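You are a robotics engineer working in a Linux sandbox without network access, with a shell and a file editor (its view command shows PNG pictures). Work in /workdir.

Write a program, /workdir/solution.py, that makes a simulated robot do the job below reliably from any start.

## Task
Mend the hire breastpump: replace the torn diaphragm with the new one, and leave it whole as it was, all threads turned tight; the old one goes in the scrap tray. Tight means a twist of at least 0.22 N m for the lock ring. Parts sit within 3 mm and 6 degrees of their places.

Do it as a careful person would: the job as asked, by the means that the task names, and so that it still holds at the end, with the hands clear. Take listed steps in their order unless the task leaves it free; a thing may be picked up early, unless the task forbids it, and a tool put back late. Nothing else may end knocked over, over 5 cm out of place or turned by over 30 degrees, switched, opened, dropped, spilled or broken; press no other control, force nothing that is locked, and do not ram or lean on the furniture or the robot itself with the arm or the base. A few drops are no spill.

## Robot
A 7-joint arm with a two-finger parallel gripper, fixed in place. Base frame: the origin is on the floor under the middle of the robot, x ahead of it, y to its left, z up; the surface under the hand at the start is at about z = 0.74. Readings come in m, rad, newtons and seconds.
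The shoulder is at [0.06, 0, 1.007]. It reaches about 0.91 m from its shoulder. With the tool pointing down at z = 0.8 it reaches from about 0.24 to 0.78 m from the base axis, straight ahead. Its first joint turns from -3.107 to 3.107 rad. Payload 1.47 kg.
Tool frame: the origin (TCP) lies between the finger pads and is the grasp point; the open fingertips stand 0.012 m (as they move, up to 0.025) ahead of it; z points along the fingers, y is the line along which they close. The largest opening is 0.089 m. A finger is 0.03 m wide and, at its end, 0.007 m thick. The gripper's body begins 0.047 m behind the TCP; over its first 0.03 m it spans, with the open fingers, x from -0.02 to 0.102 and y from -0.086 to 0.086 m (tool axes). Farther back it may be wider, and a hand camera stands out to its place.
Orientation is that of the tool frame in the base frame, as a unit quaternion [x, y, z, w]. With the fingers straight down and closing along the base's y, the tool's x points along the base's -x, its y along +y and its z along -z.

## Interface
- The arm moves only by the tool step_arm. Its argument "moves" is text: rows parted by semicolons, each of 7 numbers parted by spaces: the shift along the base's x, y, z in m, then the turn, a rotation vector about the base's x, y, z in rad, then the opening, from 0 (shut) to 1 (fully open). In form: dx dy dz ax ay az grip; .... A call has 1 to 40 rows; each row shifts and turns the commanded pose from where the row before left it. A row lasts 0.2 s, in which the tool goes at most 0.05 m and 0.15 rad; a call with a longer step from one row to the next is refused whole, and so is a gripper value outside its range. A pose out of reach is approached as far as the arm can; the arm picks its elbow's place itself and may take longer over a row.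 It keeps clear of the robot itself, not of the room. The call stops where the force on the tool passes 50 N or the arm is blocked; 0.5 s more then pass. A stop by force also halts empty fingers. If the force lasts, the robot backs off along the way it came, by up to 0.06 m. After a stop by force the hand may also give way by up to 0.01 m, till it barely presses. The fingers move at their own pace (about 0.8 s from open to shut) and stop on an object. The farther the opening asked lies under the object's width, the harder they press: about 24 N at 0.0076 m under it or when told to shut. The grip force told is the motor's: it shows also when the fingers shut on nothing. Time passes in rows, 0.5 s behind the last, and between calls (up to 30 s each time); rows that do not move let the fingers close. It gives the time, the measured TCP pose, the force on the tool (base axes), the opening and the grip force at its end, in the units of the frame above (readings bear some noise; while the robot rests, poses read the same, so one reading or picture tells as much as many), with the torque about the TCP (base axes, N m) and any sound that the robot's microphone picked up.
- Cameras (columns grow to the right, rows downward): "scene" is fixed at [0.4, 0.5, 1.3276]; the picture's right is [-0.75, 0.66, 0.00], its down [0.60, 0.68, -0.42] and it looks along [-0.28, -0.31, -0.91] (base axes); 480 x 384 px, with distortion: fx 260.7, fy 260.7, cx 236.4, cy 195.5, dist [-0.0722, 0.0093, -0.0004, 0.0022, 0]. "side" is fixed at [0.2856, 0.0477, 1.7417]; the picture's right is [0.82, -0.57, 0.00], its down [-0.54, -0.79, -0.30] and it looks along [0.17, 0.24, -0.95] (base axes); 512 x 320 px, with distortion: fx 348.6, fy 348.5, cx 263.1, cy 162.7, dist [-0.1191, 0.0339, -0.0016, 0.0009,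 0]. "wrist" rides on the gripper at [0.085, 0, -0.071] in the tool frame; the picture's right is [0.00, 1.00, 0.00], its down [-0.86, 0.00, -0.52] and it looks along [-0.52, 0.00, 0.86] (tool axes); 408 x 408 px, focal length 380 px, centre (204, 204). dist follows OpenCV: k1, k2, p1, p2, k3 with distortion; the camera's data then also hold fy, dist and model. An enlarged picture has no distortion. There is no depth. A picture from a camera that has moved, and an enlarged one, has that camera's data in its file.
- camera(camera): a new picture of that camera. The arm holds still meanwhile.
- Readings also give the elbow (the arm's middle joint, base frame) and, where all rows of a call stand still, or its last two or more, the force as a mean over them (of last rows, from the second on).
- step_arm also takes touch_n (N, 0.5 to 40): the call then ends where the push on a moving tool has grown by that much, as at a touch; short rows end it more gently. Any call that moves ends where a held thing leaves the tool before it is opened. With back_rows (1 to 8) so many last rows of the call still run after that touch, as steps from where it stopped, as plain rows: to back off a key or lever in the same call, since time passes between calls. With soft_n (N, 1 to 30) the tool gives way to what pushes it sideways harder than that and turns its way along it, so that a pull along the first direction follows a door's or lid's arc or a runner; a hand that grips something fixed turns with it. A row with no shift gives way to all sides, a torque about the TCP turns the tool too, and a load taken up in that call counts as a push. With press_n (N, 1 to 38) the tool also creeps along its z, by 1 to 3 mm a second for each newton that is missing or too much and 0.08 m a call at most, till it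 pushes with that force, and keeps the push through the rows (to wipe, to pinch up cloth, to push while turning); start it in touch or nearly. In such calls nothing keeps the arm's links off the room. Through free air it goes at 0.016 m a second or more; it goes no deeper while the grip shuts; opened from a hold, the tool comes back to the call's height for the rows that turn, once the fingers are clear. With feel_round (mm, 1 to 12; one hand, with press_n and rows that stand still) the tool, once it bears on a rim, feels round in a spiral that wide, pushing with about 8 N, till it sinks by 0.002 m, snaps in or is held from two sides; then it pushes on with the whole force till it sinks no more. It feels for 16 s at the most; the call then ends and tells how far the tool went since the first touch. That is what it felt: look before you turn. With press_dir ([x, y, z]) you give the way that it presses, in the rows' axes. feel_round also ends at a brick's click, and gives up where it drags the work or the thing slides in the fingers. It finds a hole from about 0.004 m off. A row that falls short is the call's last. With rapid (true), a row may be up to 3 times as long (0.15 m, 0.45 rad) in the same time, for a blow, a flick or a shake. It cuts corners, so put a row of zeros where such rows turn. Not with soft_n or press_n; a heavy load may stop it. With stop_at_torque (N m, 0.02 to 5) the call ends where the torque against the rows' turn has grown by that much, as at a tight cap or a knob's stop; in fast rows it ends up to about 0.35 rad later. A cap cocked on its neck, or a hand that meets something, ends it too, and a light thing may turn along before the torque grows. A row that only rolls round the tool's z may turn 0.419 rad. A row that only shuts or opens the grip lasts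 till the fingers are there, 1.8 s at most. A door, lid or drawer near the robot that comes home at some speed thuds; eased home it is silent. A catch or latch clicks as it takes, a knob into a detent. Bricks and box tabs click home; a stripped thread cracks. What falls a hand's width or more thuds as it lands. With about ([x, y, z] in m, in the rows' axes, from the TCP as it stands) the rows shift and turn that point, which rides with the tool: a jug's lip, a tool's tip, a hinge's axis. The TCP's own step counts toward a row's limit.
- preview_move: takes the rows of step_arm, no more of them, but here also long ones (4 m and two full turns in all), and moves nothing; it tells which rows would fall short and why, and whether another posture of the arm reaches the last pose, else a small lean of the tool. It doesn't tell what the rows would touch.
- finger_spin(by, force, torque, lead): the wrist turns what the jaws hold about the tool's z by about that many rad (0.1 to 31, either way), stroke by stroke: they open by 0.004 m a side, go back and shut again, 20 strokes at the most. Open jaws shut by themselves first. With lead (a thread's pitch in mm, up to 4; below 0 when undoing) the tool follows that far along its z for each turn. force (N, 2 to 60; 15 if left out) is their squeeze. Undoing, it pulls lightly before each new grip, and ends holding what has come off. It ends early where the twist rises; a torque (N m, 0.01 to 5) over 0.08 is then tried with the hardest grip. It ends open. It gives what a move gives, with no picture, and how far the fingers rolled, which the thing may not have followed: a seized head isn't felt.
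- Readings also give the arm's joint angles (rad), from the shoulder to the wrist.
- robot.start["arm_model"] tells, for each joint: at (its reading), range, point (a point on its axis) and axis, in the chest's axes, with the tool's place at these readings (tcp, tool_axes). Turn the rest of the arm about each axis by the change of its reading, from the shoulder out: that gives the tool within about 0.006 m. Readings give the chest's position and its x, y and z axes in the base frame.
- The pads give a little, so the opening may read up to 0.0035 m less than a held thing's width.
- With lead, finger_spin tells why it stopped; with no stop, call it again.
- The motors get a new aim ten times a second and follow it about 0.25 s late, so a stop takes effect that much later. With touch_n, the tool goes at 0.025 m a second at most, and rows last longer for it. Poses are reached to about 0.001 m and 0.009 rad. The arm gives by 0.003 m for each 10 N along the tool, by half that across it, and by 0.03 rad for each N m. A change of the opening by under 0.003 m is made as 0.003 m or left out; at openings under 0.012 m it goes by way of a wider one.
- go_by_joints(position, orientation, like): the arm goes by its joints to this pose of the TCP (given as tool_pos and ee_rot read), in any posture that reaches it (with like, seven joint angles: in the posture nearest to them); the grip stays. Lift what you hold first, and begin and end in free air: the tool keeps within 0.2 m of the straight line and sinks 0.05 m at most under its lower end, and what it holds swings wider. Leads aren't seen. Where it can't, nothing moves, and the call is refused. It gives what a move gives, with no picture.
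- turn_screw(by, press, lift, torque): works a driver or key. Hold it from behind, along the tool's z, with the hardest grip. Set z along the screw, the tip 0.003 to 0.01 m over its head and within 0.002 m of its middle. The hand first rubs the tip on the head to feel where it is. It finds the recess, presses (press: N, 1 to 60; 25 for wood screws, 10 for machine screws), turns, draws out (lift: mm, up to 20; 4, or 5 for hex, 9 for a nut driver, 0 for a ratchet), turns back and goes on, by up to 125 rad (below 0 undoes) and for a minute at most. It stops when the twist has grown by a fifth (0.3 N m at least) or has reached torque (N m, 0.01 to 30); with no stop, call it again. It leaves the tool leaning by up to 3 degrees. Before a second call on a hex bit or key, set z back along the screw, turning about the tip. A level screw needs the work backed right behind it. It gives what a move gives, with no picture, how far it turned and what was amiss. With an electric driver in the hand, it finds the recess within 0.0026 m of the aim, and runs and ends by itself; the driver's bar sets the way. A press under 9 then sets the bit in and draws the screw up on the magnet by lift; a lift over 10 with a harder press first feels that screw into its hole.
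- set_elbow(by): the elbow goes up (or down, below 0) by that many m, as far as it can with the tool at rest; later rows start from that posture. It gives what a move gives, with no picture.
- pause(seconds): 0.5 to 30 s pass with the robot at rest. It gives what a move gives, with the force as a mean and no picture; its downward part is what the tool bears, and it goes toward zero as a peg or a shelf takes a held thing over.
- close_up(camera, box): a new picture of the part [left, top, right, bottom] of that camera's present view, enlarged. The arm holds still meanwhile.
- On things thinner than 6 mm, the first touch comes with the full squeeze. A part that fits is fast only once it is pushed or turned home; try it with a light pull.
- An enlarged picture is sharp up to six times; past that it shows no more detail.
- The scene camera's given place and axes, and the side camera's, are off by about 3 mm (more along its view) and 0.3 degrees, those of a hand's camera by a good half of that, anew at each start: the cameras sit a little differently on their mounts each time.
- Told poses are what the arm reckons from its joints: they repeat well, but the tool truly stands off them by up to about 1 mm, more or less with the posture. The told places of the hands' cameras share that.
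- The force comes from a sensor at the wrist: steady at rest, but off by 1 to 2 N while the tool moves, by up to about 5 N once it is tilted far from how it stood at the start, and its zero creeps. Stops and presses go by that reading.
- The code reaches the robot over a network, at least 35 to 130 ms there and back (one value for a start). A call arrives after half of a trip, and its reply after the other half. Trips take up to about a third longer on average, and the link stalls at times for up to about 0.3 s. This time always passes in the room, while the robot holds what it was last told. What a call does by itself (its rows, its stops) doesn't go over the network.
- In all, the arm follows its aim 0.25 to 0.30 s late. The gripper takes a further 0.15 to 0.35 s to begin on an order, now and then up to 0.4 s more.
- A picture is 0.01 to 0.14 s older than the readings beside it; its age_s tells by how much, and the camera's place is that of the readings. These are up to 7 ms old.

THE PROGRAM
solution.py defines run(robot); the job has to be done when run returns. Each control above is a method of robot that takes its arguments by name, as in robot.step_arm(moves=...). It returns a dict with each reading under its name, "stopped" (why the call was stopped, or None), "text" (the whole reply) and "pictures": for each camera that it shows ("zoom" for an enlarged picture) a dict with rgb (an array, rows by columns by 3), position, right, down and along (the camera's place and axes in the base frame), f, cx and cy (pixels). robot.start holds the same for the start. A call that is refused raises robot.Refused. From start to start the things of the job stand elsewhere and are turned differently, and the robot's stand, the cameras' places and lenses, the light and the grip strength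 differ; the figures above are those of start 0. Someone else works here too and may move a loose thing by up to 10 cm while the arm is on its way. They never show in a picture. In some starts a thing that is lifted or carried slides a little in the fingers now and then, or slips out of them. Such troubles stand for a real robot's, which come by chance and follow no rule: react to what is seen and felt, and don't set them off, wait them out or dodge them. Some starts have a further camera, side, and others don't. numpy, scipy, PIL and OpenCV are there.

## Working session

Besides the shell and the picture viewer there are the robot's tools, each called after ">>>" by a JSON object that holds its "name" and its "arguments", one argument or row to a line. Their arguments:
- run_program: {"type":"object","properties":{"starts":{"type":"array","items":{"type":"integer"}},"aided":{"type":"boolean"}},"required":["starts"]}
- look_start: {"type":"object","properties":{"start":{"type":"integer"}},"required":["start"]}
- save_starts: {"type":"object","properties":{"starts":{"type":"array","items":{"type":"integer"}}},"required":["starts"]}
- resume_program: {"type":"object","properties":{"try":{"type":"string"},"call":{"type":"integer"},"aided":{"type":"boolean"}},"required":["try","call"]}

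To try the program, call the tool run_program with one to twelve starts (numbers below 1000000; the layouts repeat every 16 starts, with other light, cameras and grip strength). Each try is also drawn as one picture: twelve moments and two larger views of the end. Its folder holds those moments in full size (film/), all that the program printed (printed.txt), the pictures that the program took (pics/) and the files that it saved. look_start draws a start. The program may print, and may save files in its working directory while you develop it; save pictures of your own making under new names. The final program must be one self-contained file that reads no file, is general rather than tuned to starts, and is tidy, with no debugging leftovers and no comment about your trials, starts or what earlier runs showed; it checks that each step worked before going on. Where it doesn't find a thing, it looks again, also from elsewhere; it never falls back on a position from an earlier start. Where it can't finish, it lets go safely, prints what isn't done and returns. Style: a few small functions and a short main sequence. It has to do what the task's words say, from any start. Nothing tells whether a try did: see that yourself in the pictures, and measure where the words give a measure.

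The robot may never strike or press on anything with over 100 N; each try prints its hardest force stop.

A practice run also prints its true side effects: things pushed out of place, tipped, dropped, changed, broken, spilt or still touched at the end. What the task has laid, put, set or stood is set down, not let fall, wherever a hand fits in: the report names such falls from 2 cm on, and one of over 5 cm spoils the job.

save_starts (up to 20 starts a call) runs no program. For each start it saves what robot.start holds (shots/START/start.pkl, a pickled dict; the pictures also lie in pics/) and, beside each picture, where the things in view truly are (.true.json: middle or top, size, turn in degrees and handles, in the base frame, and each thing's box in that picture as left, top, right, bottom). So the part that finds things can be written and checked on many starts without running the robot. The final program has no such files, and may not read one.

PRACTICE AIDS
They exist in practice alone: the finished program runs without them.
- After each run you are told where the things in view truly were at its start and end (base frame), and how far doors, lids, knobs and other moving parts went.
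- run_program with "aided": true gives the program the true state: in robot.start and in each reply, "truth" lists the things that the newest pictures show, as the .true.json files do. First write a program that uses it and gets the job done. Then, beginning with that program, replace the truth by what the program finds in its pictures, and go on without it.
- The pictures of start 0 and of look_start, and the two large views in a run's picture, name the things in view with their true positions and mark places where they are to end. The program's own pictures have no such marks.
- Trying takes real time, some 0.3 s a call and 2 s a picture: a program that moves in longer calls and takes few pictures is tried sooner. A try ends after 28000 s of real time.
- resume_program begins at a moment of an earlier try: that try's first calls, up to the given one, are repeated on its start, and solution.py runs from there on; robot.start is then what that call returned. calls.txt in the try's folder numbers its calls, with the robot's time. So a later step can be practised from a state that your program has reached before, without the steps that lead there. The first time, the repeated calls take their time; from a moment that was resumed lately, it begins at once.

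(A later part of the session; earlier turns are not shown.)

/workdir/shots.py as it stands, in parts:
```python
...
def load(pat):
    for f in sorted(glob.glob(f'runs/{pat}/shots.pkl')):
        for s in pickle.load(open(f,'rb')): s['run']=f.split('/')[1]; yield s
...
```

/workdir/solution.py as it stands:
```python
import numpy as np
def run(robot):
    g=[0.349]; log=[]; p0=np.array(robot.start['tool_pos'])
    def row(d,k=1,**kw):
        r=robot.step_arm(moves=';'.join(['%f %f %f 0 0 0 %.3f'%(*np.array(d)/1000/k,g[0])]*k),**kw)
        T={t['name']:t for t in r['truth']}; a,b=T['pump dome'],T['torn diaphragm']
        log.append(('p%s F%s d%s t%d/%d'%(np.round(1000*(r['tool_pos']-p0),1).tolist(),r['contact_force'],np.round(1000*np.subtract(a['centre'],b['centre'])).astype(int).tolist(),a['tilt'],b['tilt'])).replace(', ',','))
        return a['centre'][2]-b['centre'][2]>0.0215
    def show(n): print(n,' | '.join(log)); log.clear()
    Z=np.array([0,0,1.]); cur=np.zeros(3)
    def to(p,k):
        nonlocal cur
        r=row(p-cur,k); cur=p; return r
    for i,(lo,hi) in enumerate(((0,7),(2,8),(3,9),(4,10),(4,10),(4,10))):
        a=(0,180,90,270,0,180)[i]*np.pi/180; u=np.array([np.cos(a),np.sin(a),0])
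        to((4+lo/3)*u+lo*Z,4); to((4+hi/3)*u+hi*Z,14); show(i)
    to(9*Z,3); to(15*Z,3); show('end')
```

View /workdir/start0/pics/000_scene.png

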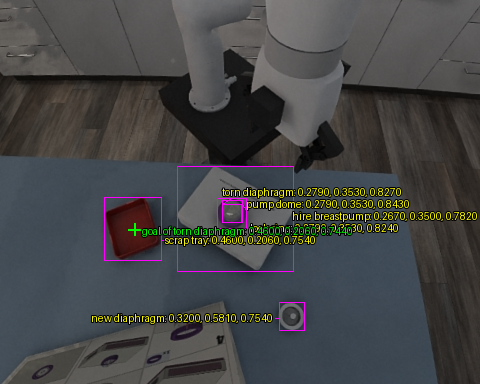

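```bash
cd /workdir && ./lg 025_start7 "## peel" 60; cat runs/026_start7/printed.txt | cut -c1-2500
```

```text
## peel 
51  t135 [.446,.0139,.8561] F[-9.0,.0,6.0]T[.07,.17,.01] w.0393/28 j[-.1  .1 -. ]
  pump dome [.447,.015,.844] tilt0 yaw-33 rel[ 1.2 -1.  12.1]
  torn d [.447,.015,.828] tilt0 yaw-33 rel[ 1.3 -1.  28.1]
52  t139 [.4476,.0139,.8582] F[-6.9,-.6,-6.1]T[.07,.39,-.04] w.0393/27 j[-.1  .1 -. ]
  pump dome [.448,.015,.846] tilt2 yaw-33 rel[ .8 -1.1 12.2]
  torn d [.448,.015,.83] tilt2 yaw-33 rel[ 1.2 -1.  28.2]
53  t141 [.4464,.0145,.8643] F[.5,-.3,-.1] w.0393/27 j[-.1  .1 -. ]
  pump dome [.447,.015,.852] tilt0 yaw-33 rel[ .6 -.5 12.3]
  torn d [.447,.015,.836] tilt0 yaw-33 rel[ .7 -.4 28.3]
55  t143 [.4453,.0142,.8559] F[-.4,.3,.7] w.0393/28 j[-.1  .1 -. ]
  pump dome [.446,.015,.843] tilt0 yaw-33 rel[ .8 -.7 12.9]
  torn d [.446,.015,.828] tilt0 yaw-33 rel[ .8 -.7 27.9]
56  t144 [.4451,.0146,.8559] F[3.6,-4.3,-1.6]T[-.11,-.07,-.02] w.0393/27 j[-.1  .1  . ]
57  t148 [.4426,.0166,.867] F[3.0,-4.6,1.0]T[-.1,-.02,.01] w.0393/28 j[-.1  .1  . ]
  pump dome [.444,.017,.854] tilt1 yaw-33 rel[ 1.4 -.4 13. ]
  torn d [.444,.017,.835] tilt10 yaw-33 rel[ 1.3 -.6 32. ]
58  t150 [.4463,.0141,.8657] F[.4,.2,.0] w.0393/28 j[-.1  .1 -. ]
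  pump dome [.447,.015,.853] tilt1 yaw-33 rel[ .8 -.8 12.7]
  torn d [.447,.015,.834] tilt8 yaw-33 rel[ .8 -.8 31.7]
60  t151 [.4463,.0136,.8616] F[-3.1,-.8,10.4]T[-.19,.05,-.07] w.0393/27 j[-.1  .1  . ]
  pump dome [.447,.014,.849] tilt1 yaw-33 rel[ .6 -.5 12.6]
  torn d [.448,.014,.832] tilt3 yaw-33 rel[ 1.5 -.5 29.6]
61  t153 [.4464,.0131,.8616] F[-3.3,5.7,10.3]T[.01,.05,.03] w.0393/28 j[-.1  .1 -. ]
  torn d [.448,.014,.833] tilt1 yaw-33 rel[ 1.5 -.8 28.6]
62  t157 [.4447,.0091,.8655] F[.7,5.6,-.3]T[.26,.02,.0] w.0393/27 j[-.1  .1 -. ]
  pump dome [.446,.01,.853] tilt1 yaw-33 rel[ 1.4 -.8 12.5]
  torn d [.446,.01,.837] tilt1 yaw-33 rel[ 1.4 -.6 28.5]
63  t158 [.445,.0131,.8655] F[.0,-.3,-.1] w.0393/27 j[-.1  .1 -. ]
  pump dome [.446,.014,.853] tilt1 yaw-33 rel[ 1.1 -.9 12.5]
  torn d [.446,.014,.837] tilt1 yaw-33 rel[ 1.1 -.9 28.5]
65  t160 [.4454,.0141,.8567] F[.6,.1,-.2] w.0393/27 j[-.1  .1 -. ]
  pump dome [.446,.015,.844] tilt1 yaw-33 rel[ .7 -.9 12.7]
  torn d [.446,.015,.828] tilt1 yaw-33 rel[ .7 -.8 28.7]
66  t161 [.4463,.0152,.8565] F[-5.4,-3.8,3.4]T[-.09,.23,.02] w.0393/27 j[-.1  .1  . ]
  pump dome [.447,.016,.844] tilt0 yaw-33 rel[ .9 -.8 12.5]
  torn d [.447,.016,.828] tilt0 yaw-33 rel[ 1.  -.8 28.5]
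67  t166 [.4464,.0157,.8612] F[-3.2,-5.9,-5.3]T[-.3,.25,-.01] w.0393/28 j[-.1  .1  . ]
  pump dome [.447,.016,.849] tilt1 yaw-33 rel[ .8 -.4 12.2]
  torn d [.447,.016,.833] tilt1 yaw-33 rel[ 1.1 -.5 28.2]
68  t167 [.4452,.014,.8665] F[.5,.0,.1] w.0393/28 j[-.1  .1 -. ]
  pump dome [.446,.015,.854] tilt1 yaw-33 rel[ .9 -.9 12.5]
  torn d [.446,.015,.835] tilt6 yaw-32 rel[ .9 -.9 31.5]
70  t169 [.4453,.0137,.8571] F[-.2,-.1,.3] w.0393/28 j[-.1  .1 -. ]
  pump dome [.446,.014,.845] tilt1 yaw-33 rel[ .7 -.3 12.1]
  torn d [.446,.015,.828] tilt2 yaw-33 rel[ .8 -1.2 29.1]
71  t170 [.4436,.0142,.8574] F[4.7,-.5,-1.0]T[-.03,-.13,.04] w.0393/27 j[-.1  .1 -. ]
  pump dome [.445,.015,.845] tilt1 yaw-33 rel[ 1.4 -.8 12.4]
72  t175 [.4409,.0144,.8683] F[5.5,-.4,1.5]T[.0,-.17,.02] w.0393/27 j[-.1  .1 -. ]
  pump dome [.442,.015,.856] tilt1 yaw-33 rel[ 1.  -.6 12.3]
  torn d [.443,.015,.834] tilt16 yaw-34 rel[ 1.8 -.5 34.3]
73  t176 [.4447,.014,.8663] F[.4,-.1,-.2] w.0393/28 j[-.1  .1 -. ]
  pump dome [.446,.014,.854] tilt1 yaw-33 rel[ 1.3  .  12.3]
  torn d [.446,.015,.833] tilt12 yaw-34 rel[ 1.3 -1.  33.3]
75  t178 [.4462,.0139,.8612] F[-1.0,.2,7.4]T[-.04,-.06,-.02] w.0393/28 j[-.1  .1 -. ]
  pump dome [.447,.014,.849] tilt1 yaw-33 rel[ .7 -.1 12.2]
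  torn d [.448,.014,.832] tilt3 yaw-33 rel[ 1.5 -.2 29.2]
76  t179 [.4466,.0137,.8611] F[-6.1,3.5,10.5]T[.02,.12,-.01] w.0393/28 j[-.1  .1 -. ]
  torn d [.448,.014,.833] tilt1 yaw-33 rel[ 1.4 -.3 28.1]
77  t184 [.4477,.0109,.8646] F[-2.1,4.2,-.4]T[.14,.12,.01] w.0393/28 j[-.1  .1 -. ]
0 p[0.7,-0.1,0.0] F[-7.9,0.2,4.4] d[0,0,16] t1/0 | p[2.1,0.0,1.7] F[-5.4,0.0,-5.1] d[0,0,16] t1/1
1 p[-1.2,-0.3,4.1] F[5.5,-1.0,-0.6] d[0,0,16] t1/1 | p[-4.1,-0.3,8.6] F[2.8,0.0,-0.4] d[0,0,16] t4/4
2 p[-0.1,1.7,5.6] F[-4.3,-6.3,7.4] d[0,-1,16] t2/2 | p[0.1,3.9,7.9] F[0.0,-3.6,0.3] d[-1,0,16] t3/3
3 p[0.8,-1.3,5.6] F[-2.3,10.1,5.4] d[-1,0,16] t3/3 | p[0.1,-4.0,8.3] F[-0.3,8.3,0.4] d[-1,0,16] t3/3
4 p[2.7,-1.6,7.0] F[-11.5,-1.1,12.1] d[-1,0,16] t2/2 | p[3.1,-0.8,7.0] F[-8.2,0.3,2.8] d[0,0,16] t2/2
5 p[-2.1,-0.5,4.3] F[5.3,-0.6,0.6] d[-1,0,16] t3/3 | p[-5.1,-0.5,8.8] F[3.1,0.1,0.0] d[-1,0,15] t5/5
end p[0.7,-0.6,7.8] F[0.3,0.0,0.1] d[-2,0,16] t5/5 | p[1.0,-0.5,13.3] F[0.3,0.0,-0.1] d[-2,0,16] t5/5
```

```bash
cd /workdir && cat shots.py ov.py | head -70; python3 - <<'E'
import pickle,glob
for f in sorted(glob.glob('runs/025_*/shots.pkl')):
    S=pickle.load(open(f,'rb'))
    print(f,[(s['n'],s['tag']) for s in S if 'torn' in s['tag']][:3], {k:(v['yaw']) for k,v in S[0]['T'].items()})
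E
```

```text
import pickle,glob,sys,re,numpy as np
from PIL import Image, ImageDraw
def load(pat):
    for f in sorted(glob.glob(f'runs/{pat}/shots.pkl')):
        for s in pickle.load(open(f,'rb')): s['run']=f.split('/')[1]; yield s
def sheet(items,out='pics/a.png',cols=5,size=300):
    rows=(len(items)+cols-1)//cols; M=Image.new('RGB',(cols*size,rows*size))
    for i,(rgb,label) in enumerate(items):
        im=Image.fromarray(rgb); k=size/max(im.size); im=im.resize((int(im.width*k),int(im.height*k)),Image.LANCZOS)
        ImageDraw.Draw(im).text((2,2),label,fill=(255,0,0)); M.paste(im,(i%cols*size,i//cols*size))
    M.save(out)
if __name__=='__main__':
    it=[(s['pic']['rgb'],'%s #%d %s'%(s['run'],s['n'],s['tag'])) for s in load(sys.argv[1]) if re.search(sys.argv[2],'%s %s #%d;'%(s['tag'],s['cam'],s['n']))]
    print(len(it)); sheet(it[:int(sys.argv[5]) if len(sys.argv)>5 else 40],cols=int(sys.argv[3]),size=int(sys.argv[4]))
# ov.py RUNGLOB REGEX cols size [max] [crop] : logged sightings drawn on their pictures
from vis import *
import shots,sys,re
P={p.name:p for p in(RING,DOME,NEW,TORN,NECK)}
def view(s): return View(s['pic'],s.get('shift',0),finger_corners(np.array(s['pos']),Rotation.from_quat(s['rot']),s['w']) if s['cam']=='wrist' else ())
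def draw(s,seen=None):
    v=view(s); im=cv2.resize(s['pic']['rgb'],None,fx=2,fy=2,interpolation=cv2.INTER_CUBIC)
    cv2.drawContours(im,cv2.findContours(1-cv2.resize(v.clear,None,fx=2,fy=2),cv2.RETR_LIST,cv2.CHAIN_APPROX_SIMPLE)[0],-1,(255,0,0),1)
    for f,n,foot,q,sc in s.get('seen',[]) if seen is None else seen:
        if n in P:
            for p in v.pixels(edge_points(v,P[n],foot[None],Rotation.from_quat(q))[0][0]): cv2.circle(im,tuple(np.round(p*2+.5).astype(int).tolist()),1,(0,255,0),-1)
    return im
if __name__=='__main__':
    S=[s for s in shots.load(sys.argv[1]) if re.search(sys.argv[2],'%s %s #%d;'%(s['tag'],s['cam'],s['n']))][:int(sys.argv[5]) if len(sys.argv)>5 else 30]
    shots.sheet([(draw(s)[300:,150:666] if len(sys.argv)>6 else draw(s),'%s #%d %s'%(s['run'],s['n'],s['tag'])) for s in S],cols=int(sys.argv[3]),size=int(sys.argv[4]))
runs/025_start2/shots.pkl [] {'hire breastpump': -17.0, 'new diaphragm': -67.0, 'pump dome': -17.0, 'lock ring': -17.0, 'torn diaphragm': -17.0, 'scrap tray': -45.0}
runs/025_start3/shots.pkl [(68, 'spot torn diaphragm 0.98;'), (71, 'spot torn diaphragm 0.98;'), (84, 'spot torn diaphragm 0.99;')] {'hire breastpump': -80.0, 'new diaphragm': -98.0, 'pump dome': -80.0, 'lock ring': -80.0, 'torn diaphragm': -80.0, 'scrap tray': -90.0, 'leaflet': -89.0}
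runs/025_start5/shots.pkl [(71, 'spot torn diaphragm 0.98;'), (74, 'spot torn diaphragm 0.98;'), (87, 'spot torn diaphragm 0.99;')] {'hire breastpump': -134.0, 'new diaphragm': 142.0, 'pump dome': -134.0, 'lock ring': -134.0, 'torn diaphragm': -134.0, 'scrap tray': -90.0}
runs/025_start6/shots.pkl [] {'hire breastpump': -19.0, 'new diaphragm': -91.0, 'pump dome': -19.0, 'lock ring': -19.0, 'torn diaphragm': -19.0}
runs/025_start7/shots.pkl [(103, 'spot torn diaphragm 0.98;'), (106, 'spot torn diaphragm 0.98;'), (119, 'spot torn diaphragm 0.99;')] {'hire breastpump': -33.0, 'new diaphragm': -160.0, 'pump dome': -33.0, 'lock ring': -33.0, 'torn diaphragm': -33.0}
runs/025_start8/shots.pkl [(70, 'spot torn diaphragm 0.98;'), (73, 'spot torn diaphragm 0.97;'), (86, 'spot torn diaphragm 0.99;')] {'hire breastpump': -54.0, 'new diaphragm': 11.0, 'pump dome': -54.0, 'lock ring': -54.0, 'torn diaphragm': -54.0}
```

```bash
cd /workdir && python3 shots.py '025_*' 'spot torn' 4 330 12
```

```text
12
```

View /workdir/pics/a.png

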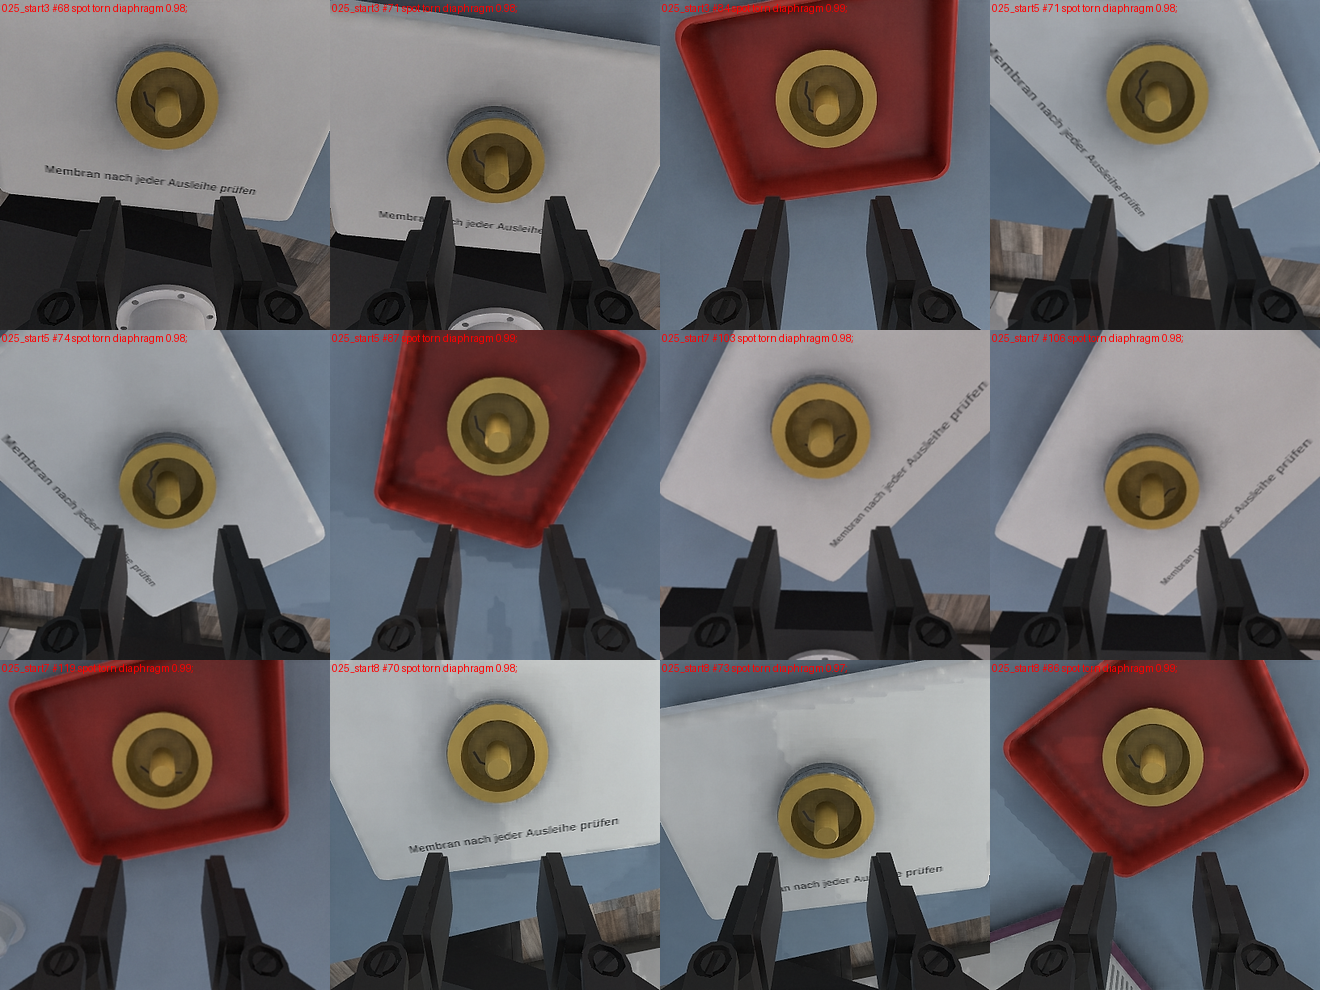

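```bash
cd /workdir && cat > base3.txt <<'E'
import numpy as np
def run(robot):
    g=[0.349]; log=[]; p0=np.array(robot.start['tool_pos']); last=[robot.start]
    def row(d,k=1,a=(0,0,0),**kw):
        r=robot.step_arm(moves=';'.join(['%f %f %f %f %f %f %.3f'%(*np.array(d)/1000/k,*np.array(a)/k,g[0])]*k),**kw); last[0]=r
        T={t['name']:t for t in r['truth']}; a,b=T['pump dome'],T['torn diaphragm']
        log.append(('p%s F%s T%.2f d%s t%d/%d y%d/%d'%(np.round(1000*(r['tool_pos']-p0),1).tolist(),r['contact_force'],r['wrist_torque'][2],np.round(1000*np.subtract(a['centre'],b['centre'])).astype(int).tolist(),a['tilt'],b['tilt'],a['yaw'],b['yaw'])).replace(', ',','))
        return a['centre'][2]-b['centre'][2]>0.0215
    def to(p,k=4,**kw): return row(np.array(p)-1000*(np.array(last[0]['tool_pos'])-p0),k,**kw)
    def show(n): print(n,' | '.join(log)); log.clear()
E
cp base3.txt solution.py; cat >> solution.py <<'E'
    row((0,0,0),5,press_n=25)
    row((0,0,0),5,a=(0,0,0.4),press_n=25)
    row((0,0,0),5,a=(0,0,-0.4),press_n=25); show('twist')
    to((0,0,6)); to((0,0,15)); show('lift')
E
```

```text
(no output)
```

>>> {"name": "resume_program", "arguments": {
  "try": "025_start7",
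  "call": 50,
  "aided": true
}}

```text
start 7: the program ran to its end; ended at 142 s after 5 calls; force stops 0; side effects: hp dome is still touched; picture: runs/028_start7/film.png
truly, at the start (base frame, m): hire breastpump middle [0.44, 0.005, 0.782], turned -33.0 degrees; new diaphragm middle [0.729, 0.263, 0.754], turned -160.0 degrees; pump dome middle [0.446, 0.015, 0.843], turned -33.0 degrees; lock ring middle [0.446, 0.015, 0.824], turned -33.0 degrees; torn diaphragm middle [0.446, 0.015, 0.827], turned -33.0 degrees; scrap top [0.55, -0.36, 0.744], turned -90.0 degrees
truly, at the end (base frame, m): hire breastpump middle [0.438, 0.005, 0.782], turned -33.0 degrees; new diaphragm middle [0.729, 0.263, 0.754], turned -160.0 degrees; pump dome middle [0.44, 0.014, 0.857], turned -41.0 degrees; lock ring middle [0.446, 0.225, 0.748], turned -4.0 degrees; torn diaphragm middle [0.44, 0.014, 0.841], turned -41.0 degrees; scrap top [0.55, -0.36, 0.744], turned -90.0 degrees; leaflet middle [0.769, -0.142, 0.873], turned -102.0 degrees; scrap tray middle [0.55, -0.36, 0.754], turned -90.0 degrees
twist p[0.0,0.0,-0.1] F[-11.6,0.1,24.1] T0.02 d[0,0,16] t0/0 y-33/-33 | p[2.8,0.2,-2.3] F[-7.8,1.7,25.7] T-0.50 d[0,0,16] t0/0 y-19/-19 | p[3.0,0.7,-2.4] F[-5.8,1.6,23.4] T0.42 d[0,0,16] t0/0 y-40/-40
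lift p[1.4,0.0,-2.3] F[6.2,2.6,3.8] T-0.02 d[-1,0,16] t0/0 y-41/-41 | p[-3.9,-0.9,10.9] F[0.3,-0.3,0.0] T0.00 d[0,0,16] t1/1 y-41/-41
```

```bash
cd /workdir; cp base3.txt solution.py; cat >> solution.py <<'E'
    to((0,0,2.5)); show('hang')
    def rows(P,**kw):
        D=np.diff(np.array(P),axis=0)/1000
        robot.step_arm(moves=';'.join('%f %f %f 0 0 0 0.349'%tuple(d) for d in D),**kw); row((0,0,0))
    a=np.linspace(0,4*np.pi,33)
    for R in (4,5,6):
        rows([(0,0,0),(R/2,0,0)]+[(R*np.cos(t),R*np.sin(t),0) for t in a]+[(R/2,0,0),(0,0,0)]); show(R)
    to((0,0,6)); to((0,0,15)); show('lift')
E
```

```text
(no output)
```

>>> {"name": "resume_program", "arguments": {
  "try": "025_start7",
  "call": 50,
  "aided": true
}}

```text
start 7: the program ran to its end; ended at 164 s after 9 calls; force stops 0; side effects: hp dome is still touched; picture: runs/029_start7/film.png
truly, at the start (base frame, m): hire breastpump middle [0.44, 0.005, 0.782], turned -33.0 degrees; new diaphragm middle [0.729, 0.263, 0.754], turned -160.0 degrees; pump dome middle [0.446, 0.015, 0.843], turned -33.0 degrees; lock ring middle [0.446, 0.015, 0.824], turned -33.0 degrees; torn diaphragm middle [0.446, 0.015, 0.827], turned -33.0 degrees; scrap top [0.55, -0.36, 0.744], turned -90.0 degrees
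truly, at the end (base frame, m): hire breastpump middle [0.44, 0.005, 0.782], turned -33.0 degrees; new diaphragm middle [0.729, 0.263, 0.754], turned -160.0 degrees; pump dome middle [0.446, 0.015, 0.858], turned -33.0 degrees; lock ring middle [0.446, 0.225, 0.748], turned -4.0 degrees; torn diaphragm middle [0.446, 0.015, 0.842], turned -33.0 degrees; scrap top [0.55, -0.36, 0.744], turned -90.0 degrees; leaflet middle [0.769, -0.142, 0.873], turned -102.0 degrees; scrap tray middle [0.55, -0.36, 0.754], turned -90.0 degrees
hang p[0.1,0.0,1.9] F[0.3,-0.2,-0.1] T0.00 d[0,0,16] t0/0 y-33/-33
4 p[0.4,-0.1,2.5] F[0.2,-0.1,-0.1] T0.00 d[0,0,16] t0/0 y-33/-33
5 p[0.4,-0.1,2.4] F[0.2,-0.2,-0.2] T0.00 d[0,0,16] t0/0 y-33/-33
6 p[0.6,-0.1,2.5] F[0.6,0.0,-0.1] T0.00 d[0,0,16] t0/0 y-33/-33
lift p[0.2,-0.4,6.0] F[0.3,0.0,-0.3] T-0.01 d[0,0,16] t0/0 y-33/-33 | p[0.0,-0.1,14.9] F[0.3,-0.2,-0.3] T-0.01 d[0,0,16] t0/0 y-33/-33
```

```bash
cd /workdir; cp base3.txt solution.py; cat >> solution.py <<'E'
    for d in ([1,0,0],[0,1,0]):
        row((0,0,0),3,press_n=10,press_dir=d)
        for i in range(7):
            if row((0,0,2),12,press_n=10,press_dir=d) or last[0]['tool_pos'][2]-p0[2]>0.007: break
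        show(d)
        to((0,0,8)); to((0,0,1)); show('back')
    to((0,0,6)); to((0,0,15)); show('lift')
E
```

```text
(no output)
```

>>> {"name": "resume_program", "arguments": {
  "try": "025_start7",
  "call": 50,
  "aided": true
}}

```text
start 7: the program ran to its end; ended at 169 s after 16 calls; force stops 0; side effects: hp dome is still touched; picture: runs/030_start7/film.png
truly, at the start (base frame, m): hire breastpump middle [0.44, 0.005, 0.782], turned -33.0 degrees; new diaphragm middle [0.729, 0.263, 0.754], turned -160.0 degrees; pump dome middle [0.446, 0.015, 0.843], turned -33.0 degrees; lock ring middle [0.446, 0.015, 0.824], turned -33.0 degrees; torn diaphragm middle [0.446, 0.015, 0.827], turned -33.0 degrees; scrap top [0.55, -0.36, 0.744], turned -90.0 degrees
truly, at the end (base frame, m): hire breastpump middle [0.44, 0.005, 0.782], turned -33.0 degrees; new diaphragm middle [0.729, 0.263, 0.754], turned -160.0 degrees; pump dome middle [0.445, 0.015, 0.857], turned -33.0 degrees; lock ring middle [0.446, 0.225, 0.748], turned -4.0 degrees; torn diaphragm middle [0.445, 0.015, 0.837], turned -34.0 degrees; scrap top [0.55, -0.36, 0.744], turned -90.0 degrees; leaflet middle [0.769, -0.142, 0.873], turned -102.0 degrees; scrap tray middle [0.55, -0.36, 0.754], turned -90.0 degrees
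[1, 0, 0] p[1.7,-0.2,0.0] F[-8.5,0.5,4.2] T-0.05 d[0,0,16] t1/1 y-33/-33 | p[1.9,-0.2,0.1] F[-8.7,0.0,1.3] T-0.05 d[0,0,16] t1/1 y-33/-33 | p[2.1,-0.1,0.4] F[-9.4,-0.2,-1.3] T-0.05 d[0,0,16] t1/1 y-33/-33 | p[2.5,-0.1,1.3] F[-10.5,-0.6,-3.7] T-0.06 d[0,0,16] t2/2 y-33/-33 | p[3.0,0.0,3.2] F[-9.5,-0.8,-5.3] T-0.05 d[1,0,16] t3/4 y-33/-33 | p[4.9,0.1,10.7] F[-10.7,0.9,3.6] T0.03 d[1,1,20] t4/13 y-33/-34
back p[3.8,0.0,9.5] F[-2.2,0.4,0.9] T0.01 d[1,1,20] t2/11 y-33/-34 | p[1.9,-0.2,0.9] F[0.0,0.4,0.4] T-0.01 d[0,0,16] t2/2 y-33/-33
[0, 1, 0] p[1.4,1.6,0.8] F[-0.3,-10.6,1.0] T-0.07 d[1,0,16] t2/2 y-33/-33 | p[1.1,1.9,2.1] F[0.2,-10.5,-0.7] T-0.05 d[1,1,16] t2/3 y-33/-33 | p[1.2,2.6,6.3] F[-0.9,-9.1,2.1] T-0.03 d[1,0,19] t2/8 y-33/-33 | p[1.7,3.2,8.7] F[-1.8,-10.5,2.9] T-0.05 d[1,1,20] t2/11 y-33/-32
back p[0.9,2.8,7.5] F[0.0,-4.8,1.2] T-0.01 d[0,1,20] t2/9 y-33/-33 | p[0.7,1.6,1.8] F[1.3,-2.5,0.2] T-0.02 d[0,0,16] t2/2 y-33/-33
lift p[-0.7,1.2,5.8] F[2.5,-0.2,0.0] T-0.01 d[1,0,18] t2/6 y-33/-33 | p[-1.1,-0.1,13.8] F[0.3,0.1,-0.2] T0.00 d[0,0,20] t2/8 y-33/-34
```

```bash
cd /workdir; cat runs/030_start7/calls.txt | tail -18 | cut -c1-100; cp base3.txt solution.py; cat >> solution.py <<'E'
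    d=[1,0,0]
    row((0,0,0),3,press_n=10,press_dir=d)
    for i in range(7):
        if row((0,0,2),12,press_n=10,press_dir=d) or last[0]['tool_pos'][2]-p0[2]>0.005: break
    log[:]=log[-1:]; show(d)
    print([t for t in last[0]['truth'] if 'torn' in t['name']])
    to((0,0,9)); to((0,0,9));to((0,0,4)); show('back')
    for d in ([0,1,0],[0,-1,0],[-1,0,0]):
        row((0,0,0),10,press_n=10,press_dir=d); to((0,0,4)); to((0,0,4)); show(d)
    to((0,0,6)); to((0,0,15)); show('lift')
E
```

```text
49 131.6 s step_arm
50 133.6 s step_arm
51 134.9 s step_arm
52 137.9 s step_arm
53 141.0 s step_arm
54 144.0 s step_arm
55 147.1 s step_arm
56 150.1 s step_arm
57 151.6 s step_arm
58 153.0 s step_arm
59 154.3 s step_arm
60 157.3 s step_arm
61 160.4 s step_arm
62 163.5 s step_arm
63 164.9 s step_arm
64 166.4 s step_arm
65 167.8 s step_arm
66 169.3 s step_arm
```

>>> {"name": "resume_program", "arguments": {
  "try": "025_start7",
  "call": 50,
  "aided": true
}}

```text
start 7: the program ran to its end; ended at 174 s after 20 calls; force stops 0; side effects: hp dome is still touched; picture: runs/031_start7/film.png
truly, at the start (base frame, m): hire breastpump middle [0.44, 0.005, 0.782], turned -33.0 degrees; new diaphragm middle [0.729, 0.263, 0.754], turned -160.0 degrees; pump dome middle [0.446, 0.015, 0.843], turned -33.0 degrees; lock ring middle [0.446, 0.015, 0.824], turned -33.0 degrees; torn diaphragm middle [0.446, 0.015, 0.827], turned -33.0 degrees; scrap top [0.55, -0.36, 0.744], turned -90.0 degrees
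truly, at the end (base frame, m): hire breastpump middle [0.44, 0.005, 0.782], turned -33.0 degrees; new diaphragm middle [0.729, 0.263, 0.754], turned -160.0 degrees; pump dome middle [0.447, 0.015, 0.859], turned -33.0 degrees; lock ring middle [0.446, 0.225, 0.748], turned -4.0 degrees; torn diaphragm middle [0.446, 0.015, 0.828], turned -32.0 degrees; scrap top [0.55, -0.36, 0.744], turned -90.0 degrees; leaflet middle [0.769, -0.142, 0.873], turned -102.0 degrees; scrap tray middle [0.55, -0.36, 0.754], turned -90.0 degrees
[1, 0, 0] p[4.9,0.1,10.7] F[-10.7,0.9,3.6] T0.03 d[1,1,20] t4/13 y-33/-34
[{'name': 'torn diaphragm', 'centre': [0.45, 0.014, 0.834], 'size': [0.052, 0.052, 0.029], 'yaw': -34.0, 'tilt': 13, 'foot_top_z': [0.813, 0.856]}]
back p[4.0,-0.1,10.3] F[-2.5,0.4,1.0] T0.01 d[2,1,20] t2/12 y-33/-34 | p[1.0,-0.4,9.1] F[0.5,-0.2,-0.4] T0.00 d[1,0,21] t2/11 y-33/-34 | p[0.5,0.0,4.4] F[1.5,-0.5,0.6] T0.01 d[1,0,18] t2/6 y-33/-33
[0, 1, 0] p[0.6,2.0,4.7] F[1.6,-9.5,1.3] T0.03 d[1,1,17] t2/4 y-33/-33 | p[0.5,1.9,4.4] F[2.8,-7.2,1.1] T-0.01 d[1,0,17] t2/3 y-33/-33 | p[0.4,1.4,3.5] F[2.4,-4.8,1.0] T-0.01 d[1,0,16] t2/2 y-33/-33
[0, -1, 0] p[0.5,-1.4,2.5] F[2.5,11.0,0.2] T-0.08 d[1,0,16] t2/2 y-33/-33 | p[0.3,-1.5,3.2] F[4.3,8.3,-2.3] T-0.01 d[1,0,17] t2/2 y-33/-33 | p[0.0,-1.6,5.9] F[3.6,4.3,1.0] T0.01 d[0,0,17] t2/4 y-33/-32
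[-1, 0, 0] p[-2.8,-1.3,9.2] F[9.3,5.7,3.1] T-0.07 d[-1,0,20] t1/8 y-33/-30 | p[-1.3,-1.3,3.3] F[9.4,2.0,1.1] T0.06 d[-1,0,17] t1/1 y-33/-32 | p[-1.3,-0.9,2.8] F[7.0,-0.2,0.9] T0.01 d[0,0,16] t1/1 y-33/-32
lift p[-3.8,-0.6,3.9] F[0.5,0.0,-0.1] T0.00 d[-3,-1,19] t2/0 y-33/-32 | p[0.2,-0.2,15.9] F[0.2,0.1,0.2] T0.00 d[1,0,31] t2/0 y-33/-32
```

```bash
cd /workdir; cat > exp1.txt <<'E'
    cmd=[np.zeros(3)]
    def cto(p,k):
        p=np.array(p,float); d=p-cmd[0]; cmd[0]=p; return row(d,k)
    def u(a): return np.array([np.cos(a),np.sin(a),0])
    Z=np.array([0,0,1.])
    cto(5*u(A),3)
    for i in range(8):
        cto(cmd[0]+2*Z+0.4*u(A),6)
        if last[0]['tool_pos'][2]-p0[2]>0.005: break
    log[:]=log[-2:]; show(i)
    for j in range(1,9): cto(7*u(A+j*np.pi/4)+7*Z,3)
    show('orbit')
    to((0,0,8)); to((0,0,15)); show('lift')
E
(cat base3.txt; echo "    A=0"; cat exp1.txt) > solution.py
```

```text
(no output)
```

>>> {"name": "resume_program", "arguments": {
  "try": "025_start7",
  "call": 50,
  "aided": true
}}

```text
start 7: the program ran to its end; ended at 159 s after 17 calls; force stops 0; side effects: hp dome is still touched; picture: runs/032_start7/film.png
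truly, at the start (base frame, m): hire breastpump middle [0.44, 0.005, 0.782], turned -33.0 degrees; new diaphragm middle [0.729, 0.263, 0.754], turned -160.0 degrees; pump dome middle [0.446, 0.015, 0.843], turned -33.0 degrees; lock ring middle [0.446, 0.015, 0.824], turned -33.0 degrees; torn diaphragm middle [0.446, 0.015, 0.827], turned -33.0 degrees; scrap top [0.55, -0.36, 0.744], turned -90.0 degrees
truly, at the end (base frame, m): hire breastpump middle [0.44, 0.005, 0.782], turned -33.0 degrees; new diaphragm middle [0.729, 0.263, 0.754], turned -160.0 degrees; pump dome middle [0.446, 0.014, 0.859], turned -33.0 degrees; lock ring middle [0.446, 0.225, 0.748], turned -4.0 degrees; torn diaphragm middle [0.446, 0.014, 0.828], turned -31.0 degrees; scrap top [0.55, -0.36, 0.744], turned -90.0 degrees; leaflet middle [0.769, -0.142, 0.873], turned -102.0 degrees; scrap tray middle [0.55, -0.36, 0.754], turned -90.0 degrees
5 p[2.2,0.1,3.3] F[-5.6,1.4,-5.7] T0.01 d[0,0,16] t2/2 y-33/-33 | p[3.5,-0.1,8.5] F[-9.6,0.7,1.6] T-0.02 d[0,0,19] t1/8 y-33/-32
orbit p[2.4,0.9,4.7] F[-9.2,-6.7,2.8] T-0.05 d[0,0,16] t1/3 y-33/-33 | p[1.4,2.1,5.4] F[-1.9,-8.6,1.4] T-0.04 d[-1,1,17] t1/4 y-33/-34 | p[-0.3,2.4,6.6] F[3.5,-3.7,0.6] T-0.02 d[0,0,18] t0/5 y-33/-35 | p[-5.0,0.1,6.6] F[0.8,0.0,1.4] T0.00 d[-3,1,16] t0/0 y-33/-36 | p[-3.9,-1.2,6.4] F[-2.4,7.0,4.2] T-0.07 d[-3,1,16] t1/1 y-33/-36 | p[-3.0,-1.8,6.5] F[-9.9,11.5,7.6] T-0.14 d[-3,0,16] t1/1 y-33/-36 | p[6.4,-5.2,5.3] F[0.4,0.0,0.0] T0.00 d[7,-5,21] t0/0 y-33/-31 | p[8.4,-0.3,5.3] F[0.2,-0.1,-0.3] T0.00 d[9,1,21] t0/0 y-33/-31
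lift p[0.4,0.2,8.4] F[0.5,-0.1,-0.2] T0.00 d[0,1,24] t0/0 y-33/-31 | p[-0.3,-0.7,15.1] F[0.4,-0.3,0.1] T0.00 d[0,0,31] t0/0 y-33/-31
```

>>> {"name": "resume_program", "arguments": {
  "try": "025_start2",
  "call": 50,
  "aided": true
}}

```text
start 2: the program ran to its end; ended at 155 s after 16 calls; force stops 0; side effects: hp dome is still touched; picture: runs/033_start2/film.png
truly, at the start (base frame, m): hire breastpump middle [0.438, 0.241, 0.782], turned -17.0 degrees; new diaphragm middle [0.186, 0.479, 0.754], turned -67.0 degrees; pump dome middle [0.442, 0.252, 0.843], turned -17.0 degrees; lock ring middle [0.442, 0.253, 0.824], turned -17.0 degrees; torn diaphragm middle [0.442, 0.252, 0.827], turned -17.0 degrees; scrap top [0.714, 0.205, 0.744], turned -45.0 degrees; scrap tray middle [0.714, 0.205, 0.754], turned -45.0 degrees
truly, at the end (base frame, m): hire breastpump middle [0.438, 0.241, 0.782], turned -17.0 degrees; new diaphragm middle [0.186, 0.479, 0.754], turned -67.0 degrees; pump dome middle [0.441, 0.253, 0.858], turned -21.0 degrees; lock ring middle [0.253, 0.342, 0.748], turned 53.0 degrees; torn diaphragm middle [0.439, 0.251, 0.843], turned -21.0 degrees; scrap top [0.714, 0.205, 0.744], turned -45.0 degrees; scrap tray middle [0.714, 0.205, 0.754], turned -45.0 degrees; leaflet middle [0.677, 0.529, 0.873], turned -47.0 degrees
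4 p[3.8,1.2,4.1] F[-5.0,2.1,-1.9] T0.05 d[2,1,15] t8/8 y-18/-18 | p[4.7,1.3,6.2] F[-4.4,2.1,-2.2] T0.00 d[3,1,16] t10/10 y-19/-19
orbit p[4.5,2.2,6.2] F[-4.7,-4.5,3.4] T-0.06 d[3,2,16] t11/11 y-20/-20 | p[3.3,3.1,5.7] F[1.6,-5.1,1.3] T-0.03 d[3,2,15] t10/10 y-20/-20 | p[-0.5,3.0,7.3] F[3.5,-1.9,0.6] T-0.01 d[2,1,15] t10/10 y-20/-20 | p[-1.9,1.5,8.0] F[5.7,2.7,0.9] T-0.07 d[2,1,15] t9/9 y-19/-19 | p[-2.1,-1.2,8.4] F[0.7,4.9,3.9] T-0.04 d[2,1,16] t9/9 y-19/-19 | p[1.3,-3.6,9.1] F[-2.9,4.1,6.8] T-0.08 d[3,2,15] t10/10 y-19/-19 | p[4.2,-2.4,8.3] F[-6.5,2.8,6.4] T-0.09 d[2,2,16] t10/10 y-19/-19 | p[5.4,-0.4,7.9] F[-7.6,-2.1,6.5] T-0.10 d[3,1,16] t12/12 y-22/-22
lift p[3.0,0.2,5.9] F[0.1,0.3,0.4] T0.01 d[3,2,16] t12/12 y-21/-21 | p[-0.7,0.4,14.6] F[0.2,0.0,0.1] T0.00 d[2,2,15] t12/12 y-21/-21
```

```bash
cd /workdir; cat > exp0.txt <<'E'
    from scipy.spatial.transform import Rotation as R
    cmd=[np.zeros(3)]
    def cto(p,k,roll=0):
        p=np.array(p,float); d=p-cmd[0]; cmd[0]=p; return row(d,k,a=(0,0,roll))
    Z=np.array([0,0,1.]); X,Y,_=R.from_quat(robot.start['ee_rot']).as_matrix().T
    def pull(s,z=0):
        cto(5*s+z*Z,3)
        for i in range(8):
            cto(cmd[0]+2*Z+0.4*s,6)
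            if last[0]['tool_pos'][2]-p0[2]>0.005: break
        log[:]=log[-3:]; show('pull%d'%i)
E
cat base3.txt exp0.txt > solution.py; cat >> solution.py <<'E'
    pull(Y)
    cto(7*Z,3); cto(1.5*Z,4); show('back')
    pull(-Y,1.5)
    to((0,0,8)); to((0,0,15)); show('lift')
E
```

```text
(no output)
```

>>> {"name": "resume_program", "arguments": {
  "try": "025_start7",
  "call": 50,
  "aided": true
}}

```text
start 7: the program ran to its end; ended at 153 s after 12 calls; force stops 0; side effects: hp dome is still touched; picture: runs/034_start7/film.png
truly, at the start (base frame, m): hire breastpump middle [0.44, 0.005, 0.782], turned -33.0 degrees; new diaphragm middle [0.729, 0.263, 0.754], turned -160.0 degrees; pump dome middle [0.446, 0.015, 0.843], turned -33.0 degrees; lock ring middle [0.446, 0.015, 0.824], turned -33.0 degrees; torn diaphragm middle [0.446, 0.015, 0.827], turned -33.0 degrees; scrap top [0.55, -0.36, 0.744], turned -90.0 degrees
truly, at the end (base frame, m): hire breastpump middle [0.44, 0.005, 0.782], turned -33.0 degrees; new diaphragm middle [0.729, 0.263, 0.754], turned -160.0 degrees; pump dome middle [0.446, 0.015, 0.859], turned -33.0 degrees; lock ring middle [0.446, 0.225, 0.748], turned -4.0 degrees; torn diaphragm middle [0.446, 0.015, 0.838], turned -33.0 degrees; scrap top [0.55, -0.36, 0.744], turned -90.0 degrees; leaflet middle [0.769, -0.142, 0.873], turned -102.0 degrees; scrap tray middle [0.55, -0.36, 0.754], turned -90.0 degrees
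pull2 p[0.2,-1.5,0.1] F[0.5,8.2,-2.8] T-0.01 d[0,-1,16] t1/1 y-33/-33 | p[0.1,-1.6,1.0] F[2.7,10.1,-5.5] T0.01 d[0,-1,16] t1/1 y-32/-32 | p[0.7,-2.3,5.7] F[-1.2,10.0,1.5] T-0.01 d[0,0,18] t1/6 y-32/-33
back p[0.2,-0.7,6.4] F[0.3,-0.2,-0.1] T0.00 d[0,0,19] t0/7 y-33/-33 | p[0.6,-0.6,0.8] F[0.4,-0.1,0.5] T0.01 d[0,0,16] t0/1 y-33/-33
pull2 p[0.1,1.8,1.3] F[1.4,-6.9,-1.3] T0.01 d[0,0,16] t0/1 y-33/-33 | p[0.1,2.2,4.8] F[0.5,-6.8,0.8] T-0.02 d[0,0,18] t0/6 y-33/-32 | p[0.5,2.7,6.5] F[0.4,-6.7,1.1] T-0.04 d[0,0,19] t0/8 y-33/-32
lift p[-0.3,2.5,7.5] F[1.8,-2.6,0.7] T-0.03 d[0,0,20] t0/9 y-33/-32 | p[0.2,0.8,15.3] F[0.4,0.0,-0.6] T-0.01 d[0,0,21] t0/11 y-33/-33
```

>>> {"name": "resume_program", "arguments": {
  "try": "025_start2",
  "call": 50,
  "aided": true
}}

```text
start 2: the program ran to its end; ended at 153 s after 13 calls; force stops 0; side effects: hp dome is still touched; picture: runs/035_start2/film.png
truly, at the start (base frame, m): hire breastpump middle [0.438, 0.241, 0.782], turned -17.0 degrees; new diaphragm middle [0.186, 0.479, 0.754], turned -67.0 degrees; pump dome middle [0.442, 0.252, 0.843], turned -17.0 degrees; lock ring middle [0.442, 0.253, 0.824], turned -17.0 degrees; torn diaphragm middle [0.442, 0.252, 0.827], turned -17.0 degrees; scrap top [0.714, 0.205, 0.744], turned -45.0 degrees; scrap tray middle [0.714, 0.205, 0.754], turned -45.0 degrees
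truly, at the end (base frame, m): hire breastpump middle [0.438, 0.241, 0.782], turned -17.0 degrees; new diaphragm middle [0.186, 0.479, 0.754], turned -67.0 degrees; pump dome middle [0.442, 0.252, 0.859], turned -17.0 degrees; lock ring middle [0.253, 0.342, 0.748], turned 53.0 degrees; torn diaphragm middle [0.441, 0.253, 0.828], turned -15.0 degrees; scrap top [0.714, 0.205, 0.744], turned -45.0 degrees; scrap tray middle [0.714, 0.205, 0.754], turned -45.0 degrees; leaflet middle [0.677, 0.529, 0.873], turned -47.0 degrees
pull3 p[0.7,-1.6,1.0] F[-1.5,7.8,-4.9] T0.02 d[0,0,16] t1/1 y-17/-17 | p[0.7,-1.7,2.4] F[-0.3,8.5,-6.5] T0.04 d[0,0,16] t1/1 y-17/-17 | p[1.3,-2.5,7.0] F[-3.3,6.6,1.1] T0.04 d[0,-1,19] t1/7 y-17/-18
back p[-0.1,-1.5,6.0] F[0.0,0.4,-0.1] T0.00 d[0,0,18] t0/6 y-17/-17 | p[0.0,-0.8,0.7] F[1.7,0.9,0.7] T0.03 d[0,0,16] t0/1 y-17/-17
pull2 p[-1.6,0.4,1.4] F[4.5,-3.0,-0.2] T0.02 d[-1,0,17] t0/2 y-17/-17 | p[-1.7,1.6,4.4] F[4.0,-2.9,1.0] T-0.01 d[0,1,18] t0/5 y-17/-16 | p[-2.0,2.5,5.9] F[1.4,-1.6,0.2] T-0.01 d[-1,2,19] t0/6 y-17/-15
lift p[-1.7,2.4,7.7] F[0.2,0.3,0.0] T0.00 d[-1,2,23] t0/0 y-17/-15 | p[0.6,-0.4,15.2] F[0.2,0.2,0.1] T0.00 d[1,-1,31] t0/0 y-17/-15
```

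```bash
cd /workdir && cat base3.txt exp0.txt > solution.py; cat >> solution.py <<'E'
    pull(Y)
    cto(cmd[0],2,0.15); cto(cmd[0],3,0.3); cto(cmd[0],4,-0.45); show('roll')
    cto(8*Z,4); to((0,0,15)); show('lift')
E
```

```text
(no output)
```

>>> {"name": "resume_program", "arguments": {
  "try": "025_start7",
  "call": 50,
  "aided": true
}}

```text
start 7: the program ran to its end; ended at 147 s after 9 calls; force stops 0; side effects: hp dome is still touched; picture: runs/036_start7/film.png
truly, at the start (base frame, m): hire breastpump middle [0.44, 0.005, 0.782], turned -33.0 degrees; new diaphragm middle [0.729, 0.263, 0.754], turned -160.0 degrees; pump dome middle [0.446, 0.015, 0.843], turned -33.0 degrees; lock ring middle [0.446, 0.015, 0.824], turned -33.0 degrees; torn diaphragm middle [0.446, 0.015, 0.827], turned -33.0 degrees; scrap top [0.55, -0.36, 0.744], turned -90.0 degrees
truly, at the end (base frame, m): hire breastpump middle [0.44, 0.005, 0.782], turned -33.0 degrees; new diaphragm middle [0.729, 0.263, 0.754], turned -160.0 degrees; pump dome middle [0.447, 0.015, 0.859], turned -33.0 degrees; lock ring middle [0.446, 0.225, 0.748], turned -4.0 degrees; torn diaphragm middle [0.447, 0.015, 0.839], turned -33.0 degrees; scrap top [0.55, -0.36, 0.744], turned -90.0 degrees; leaflet middle [0.769, -0.142, 0.873], turned -102.0 degrees; scrap tray middle [0.55, -0.36, 0.754], turned -90.0 degrees
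pull2 p[0.1,-1.6,0.2] F[1.6,9.8,-2.3] T0.00 d[0,-1,16] t1/1 y-32/-32 | p[0.1,-1.6,1.0] F[2.4,10.1,-3.9] T0.01 d[0,-1,16] t1/1 y-32/-32 | p[0.4,-2.3,6.0] F[-0.5,9.6,1.7] T-0.01 d[1,0,18] t1/6 y-32/-33
roll p[0.8,-1.9,6.5] F[0.1,10.3,2.7] T-0.11 d[1,0,19] t1/8 y-24/-26 | p[0.6,-2.3,6.5] F[-1.3,9.4,2.4] T-0.17 d[1,0,19] t1/8 y-7/-8 | p[0.7,-2.2,6.6] F[-0.8,9.8,2.1] T0.11 d[0,0,19] t1/8 y-33/-31
lift p[0.1,-1.3,7.2] F[0.5,-0.2,-0.6] T0.01 d[0,-1,20] t0/8 y-33/-32 | p[0.6,-0.5,15.2] F[0.4,-0.2,-0.2] T0.00 d[0,0,20] t0/9 y-33/-33
```

>>> {"name": "resume_program", "arguments": {
  "try": "025_start2",
  "call": 50,
  "aided": true
}}

```text
start 2: the program ran to its end; ended at 147 s after 10 calls; force stops 0; side effects: hp dome is still touched; picture: runs/037_start2/film.png
truly, at the start (base frame, m): hire breastpump middle [0.438, 0.241, 0.782], turned -17.0 degrees; new diaphragm middle [0.186, 0.479, 0.754], turned -67.0 degrees; pump dome middle [0.442, 0.252, 0.843], turned -17.0 degrees; lock ring middle [0.442, 0.253, 0.824], turned -17.0 degrees; torn diaphragm middle [0.442, 0.252, 0.827], turned -17.0 degrees; scrap top [0.714, 0.205, 0.744], turned -45.0 degrees; scrap tray middle [0.714, 0.205, 0.754], turned -45.0 degrees
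truly, at the end (base frame, m): hire breastpump middle [0.438, 0.241, 0.782], turned -17.0 degrees; new diaphragm middle [0.186, 0.479, 0.754], turned -67.0 degrees; pump dome middle [0.443, 0.252, 0.859], turned -17.0 degrees; lock ring middle [0.253, 0.342, 0.748], turned 53.0 degrees; torn diaphragm middle [0.442, 0.252, 0.828], turned -19.0 degrees; scrap top [0.714, 0.205, 0.744], turned -45.0 degrees; scrap tray middle [0.714, 0.205, 0.754], turned -45.0 degrees; leaflet middle [0.677, 0.529, 0.873], turned -47.0 degrees
pull3 p[0.6,-1.6,1.0] F[-1.4,7.8,-4.8] T0.02 d[0,0,16] t1/1 y-17/-17 | p[0.7,-1.6,2.1] F[-0.7,8.1,-5.1] T0.04 d[0,0,16] t1/1 y-17/-17 | p[1.5,-2.6,7.6] F[-2.3,6.0,1.4] T0.03 d[0,-1,19] t1/8 y-17/-17
roll p[3.3,-6.9,7.0] F[-0.1,0.5,0.0] T0.01 d[3,-6,22] t0/0 y-8/-19 | p[3.4,-6.8,7.2] F[0.1,0.1,0.1] T0.00 d[3,-6,23] t0/0 y9/-19 | p[3.3,-6.7,6.8] F[0.2,0.4,0.2] T0.00 d[3,-6,22] t0/0 y-17/-19
lift p[-1.1,-1.2,6.6] F[0.2,0.6,0.2] T0.00 d[-1,-1,22] t0/0 y-17/-19 | p[1.1,-0.4,15.4] F[-0.2,0.3,-0.4] T-0.01 d[1,0,31] t0/0 y-17/-19
```

```bash
cd /workdir && cat base3.txt exp0.txt > solution.py; cat >> solution.py <<'E'
    pull(Y)
    for s,z in ((7.5,11),(9,15),(11,19),(13,23)): cto(s*Y+z*Z,6)
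    show('on')
    cto(20*Z,4); show('lift')
E
```

```text
(no output)
```

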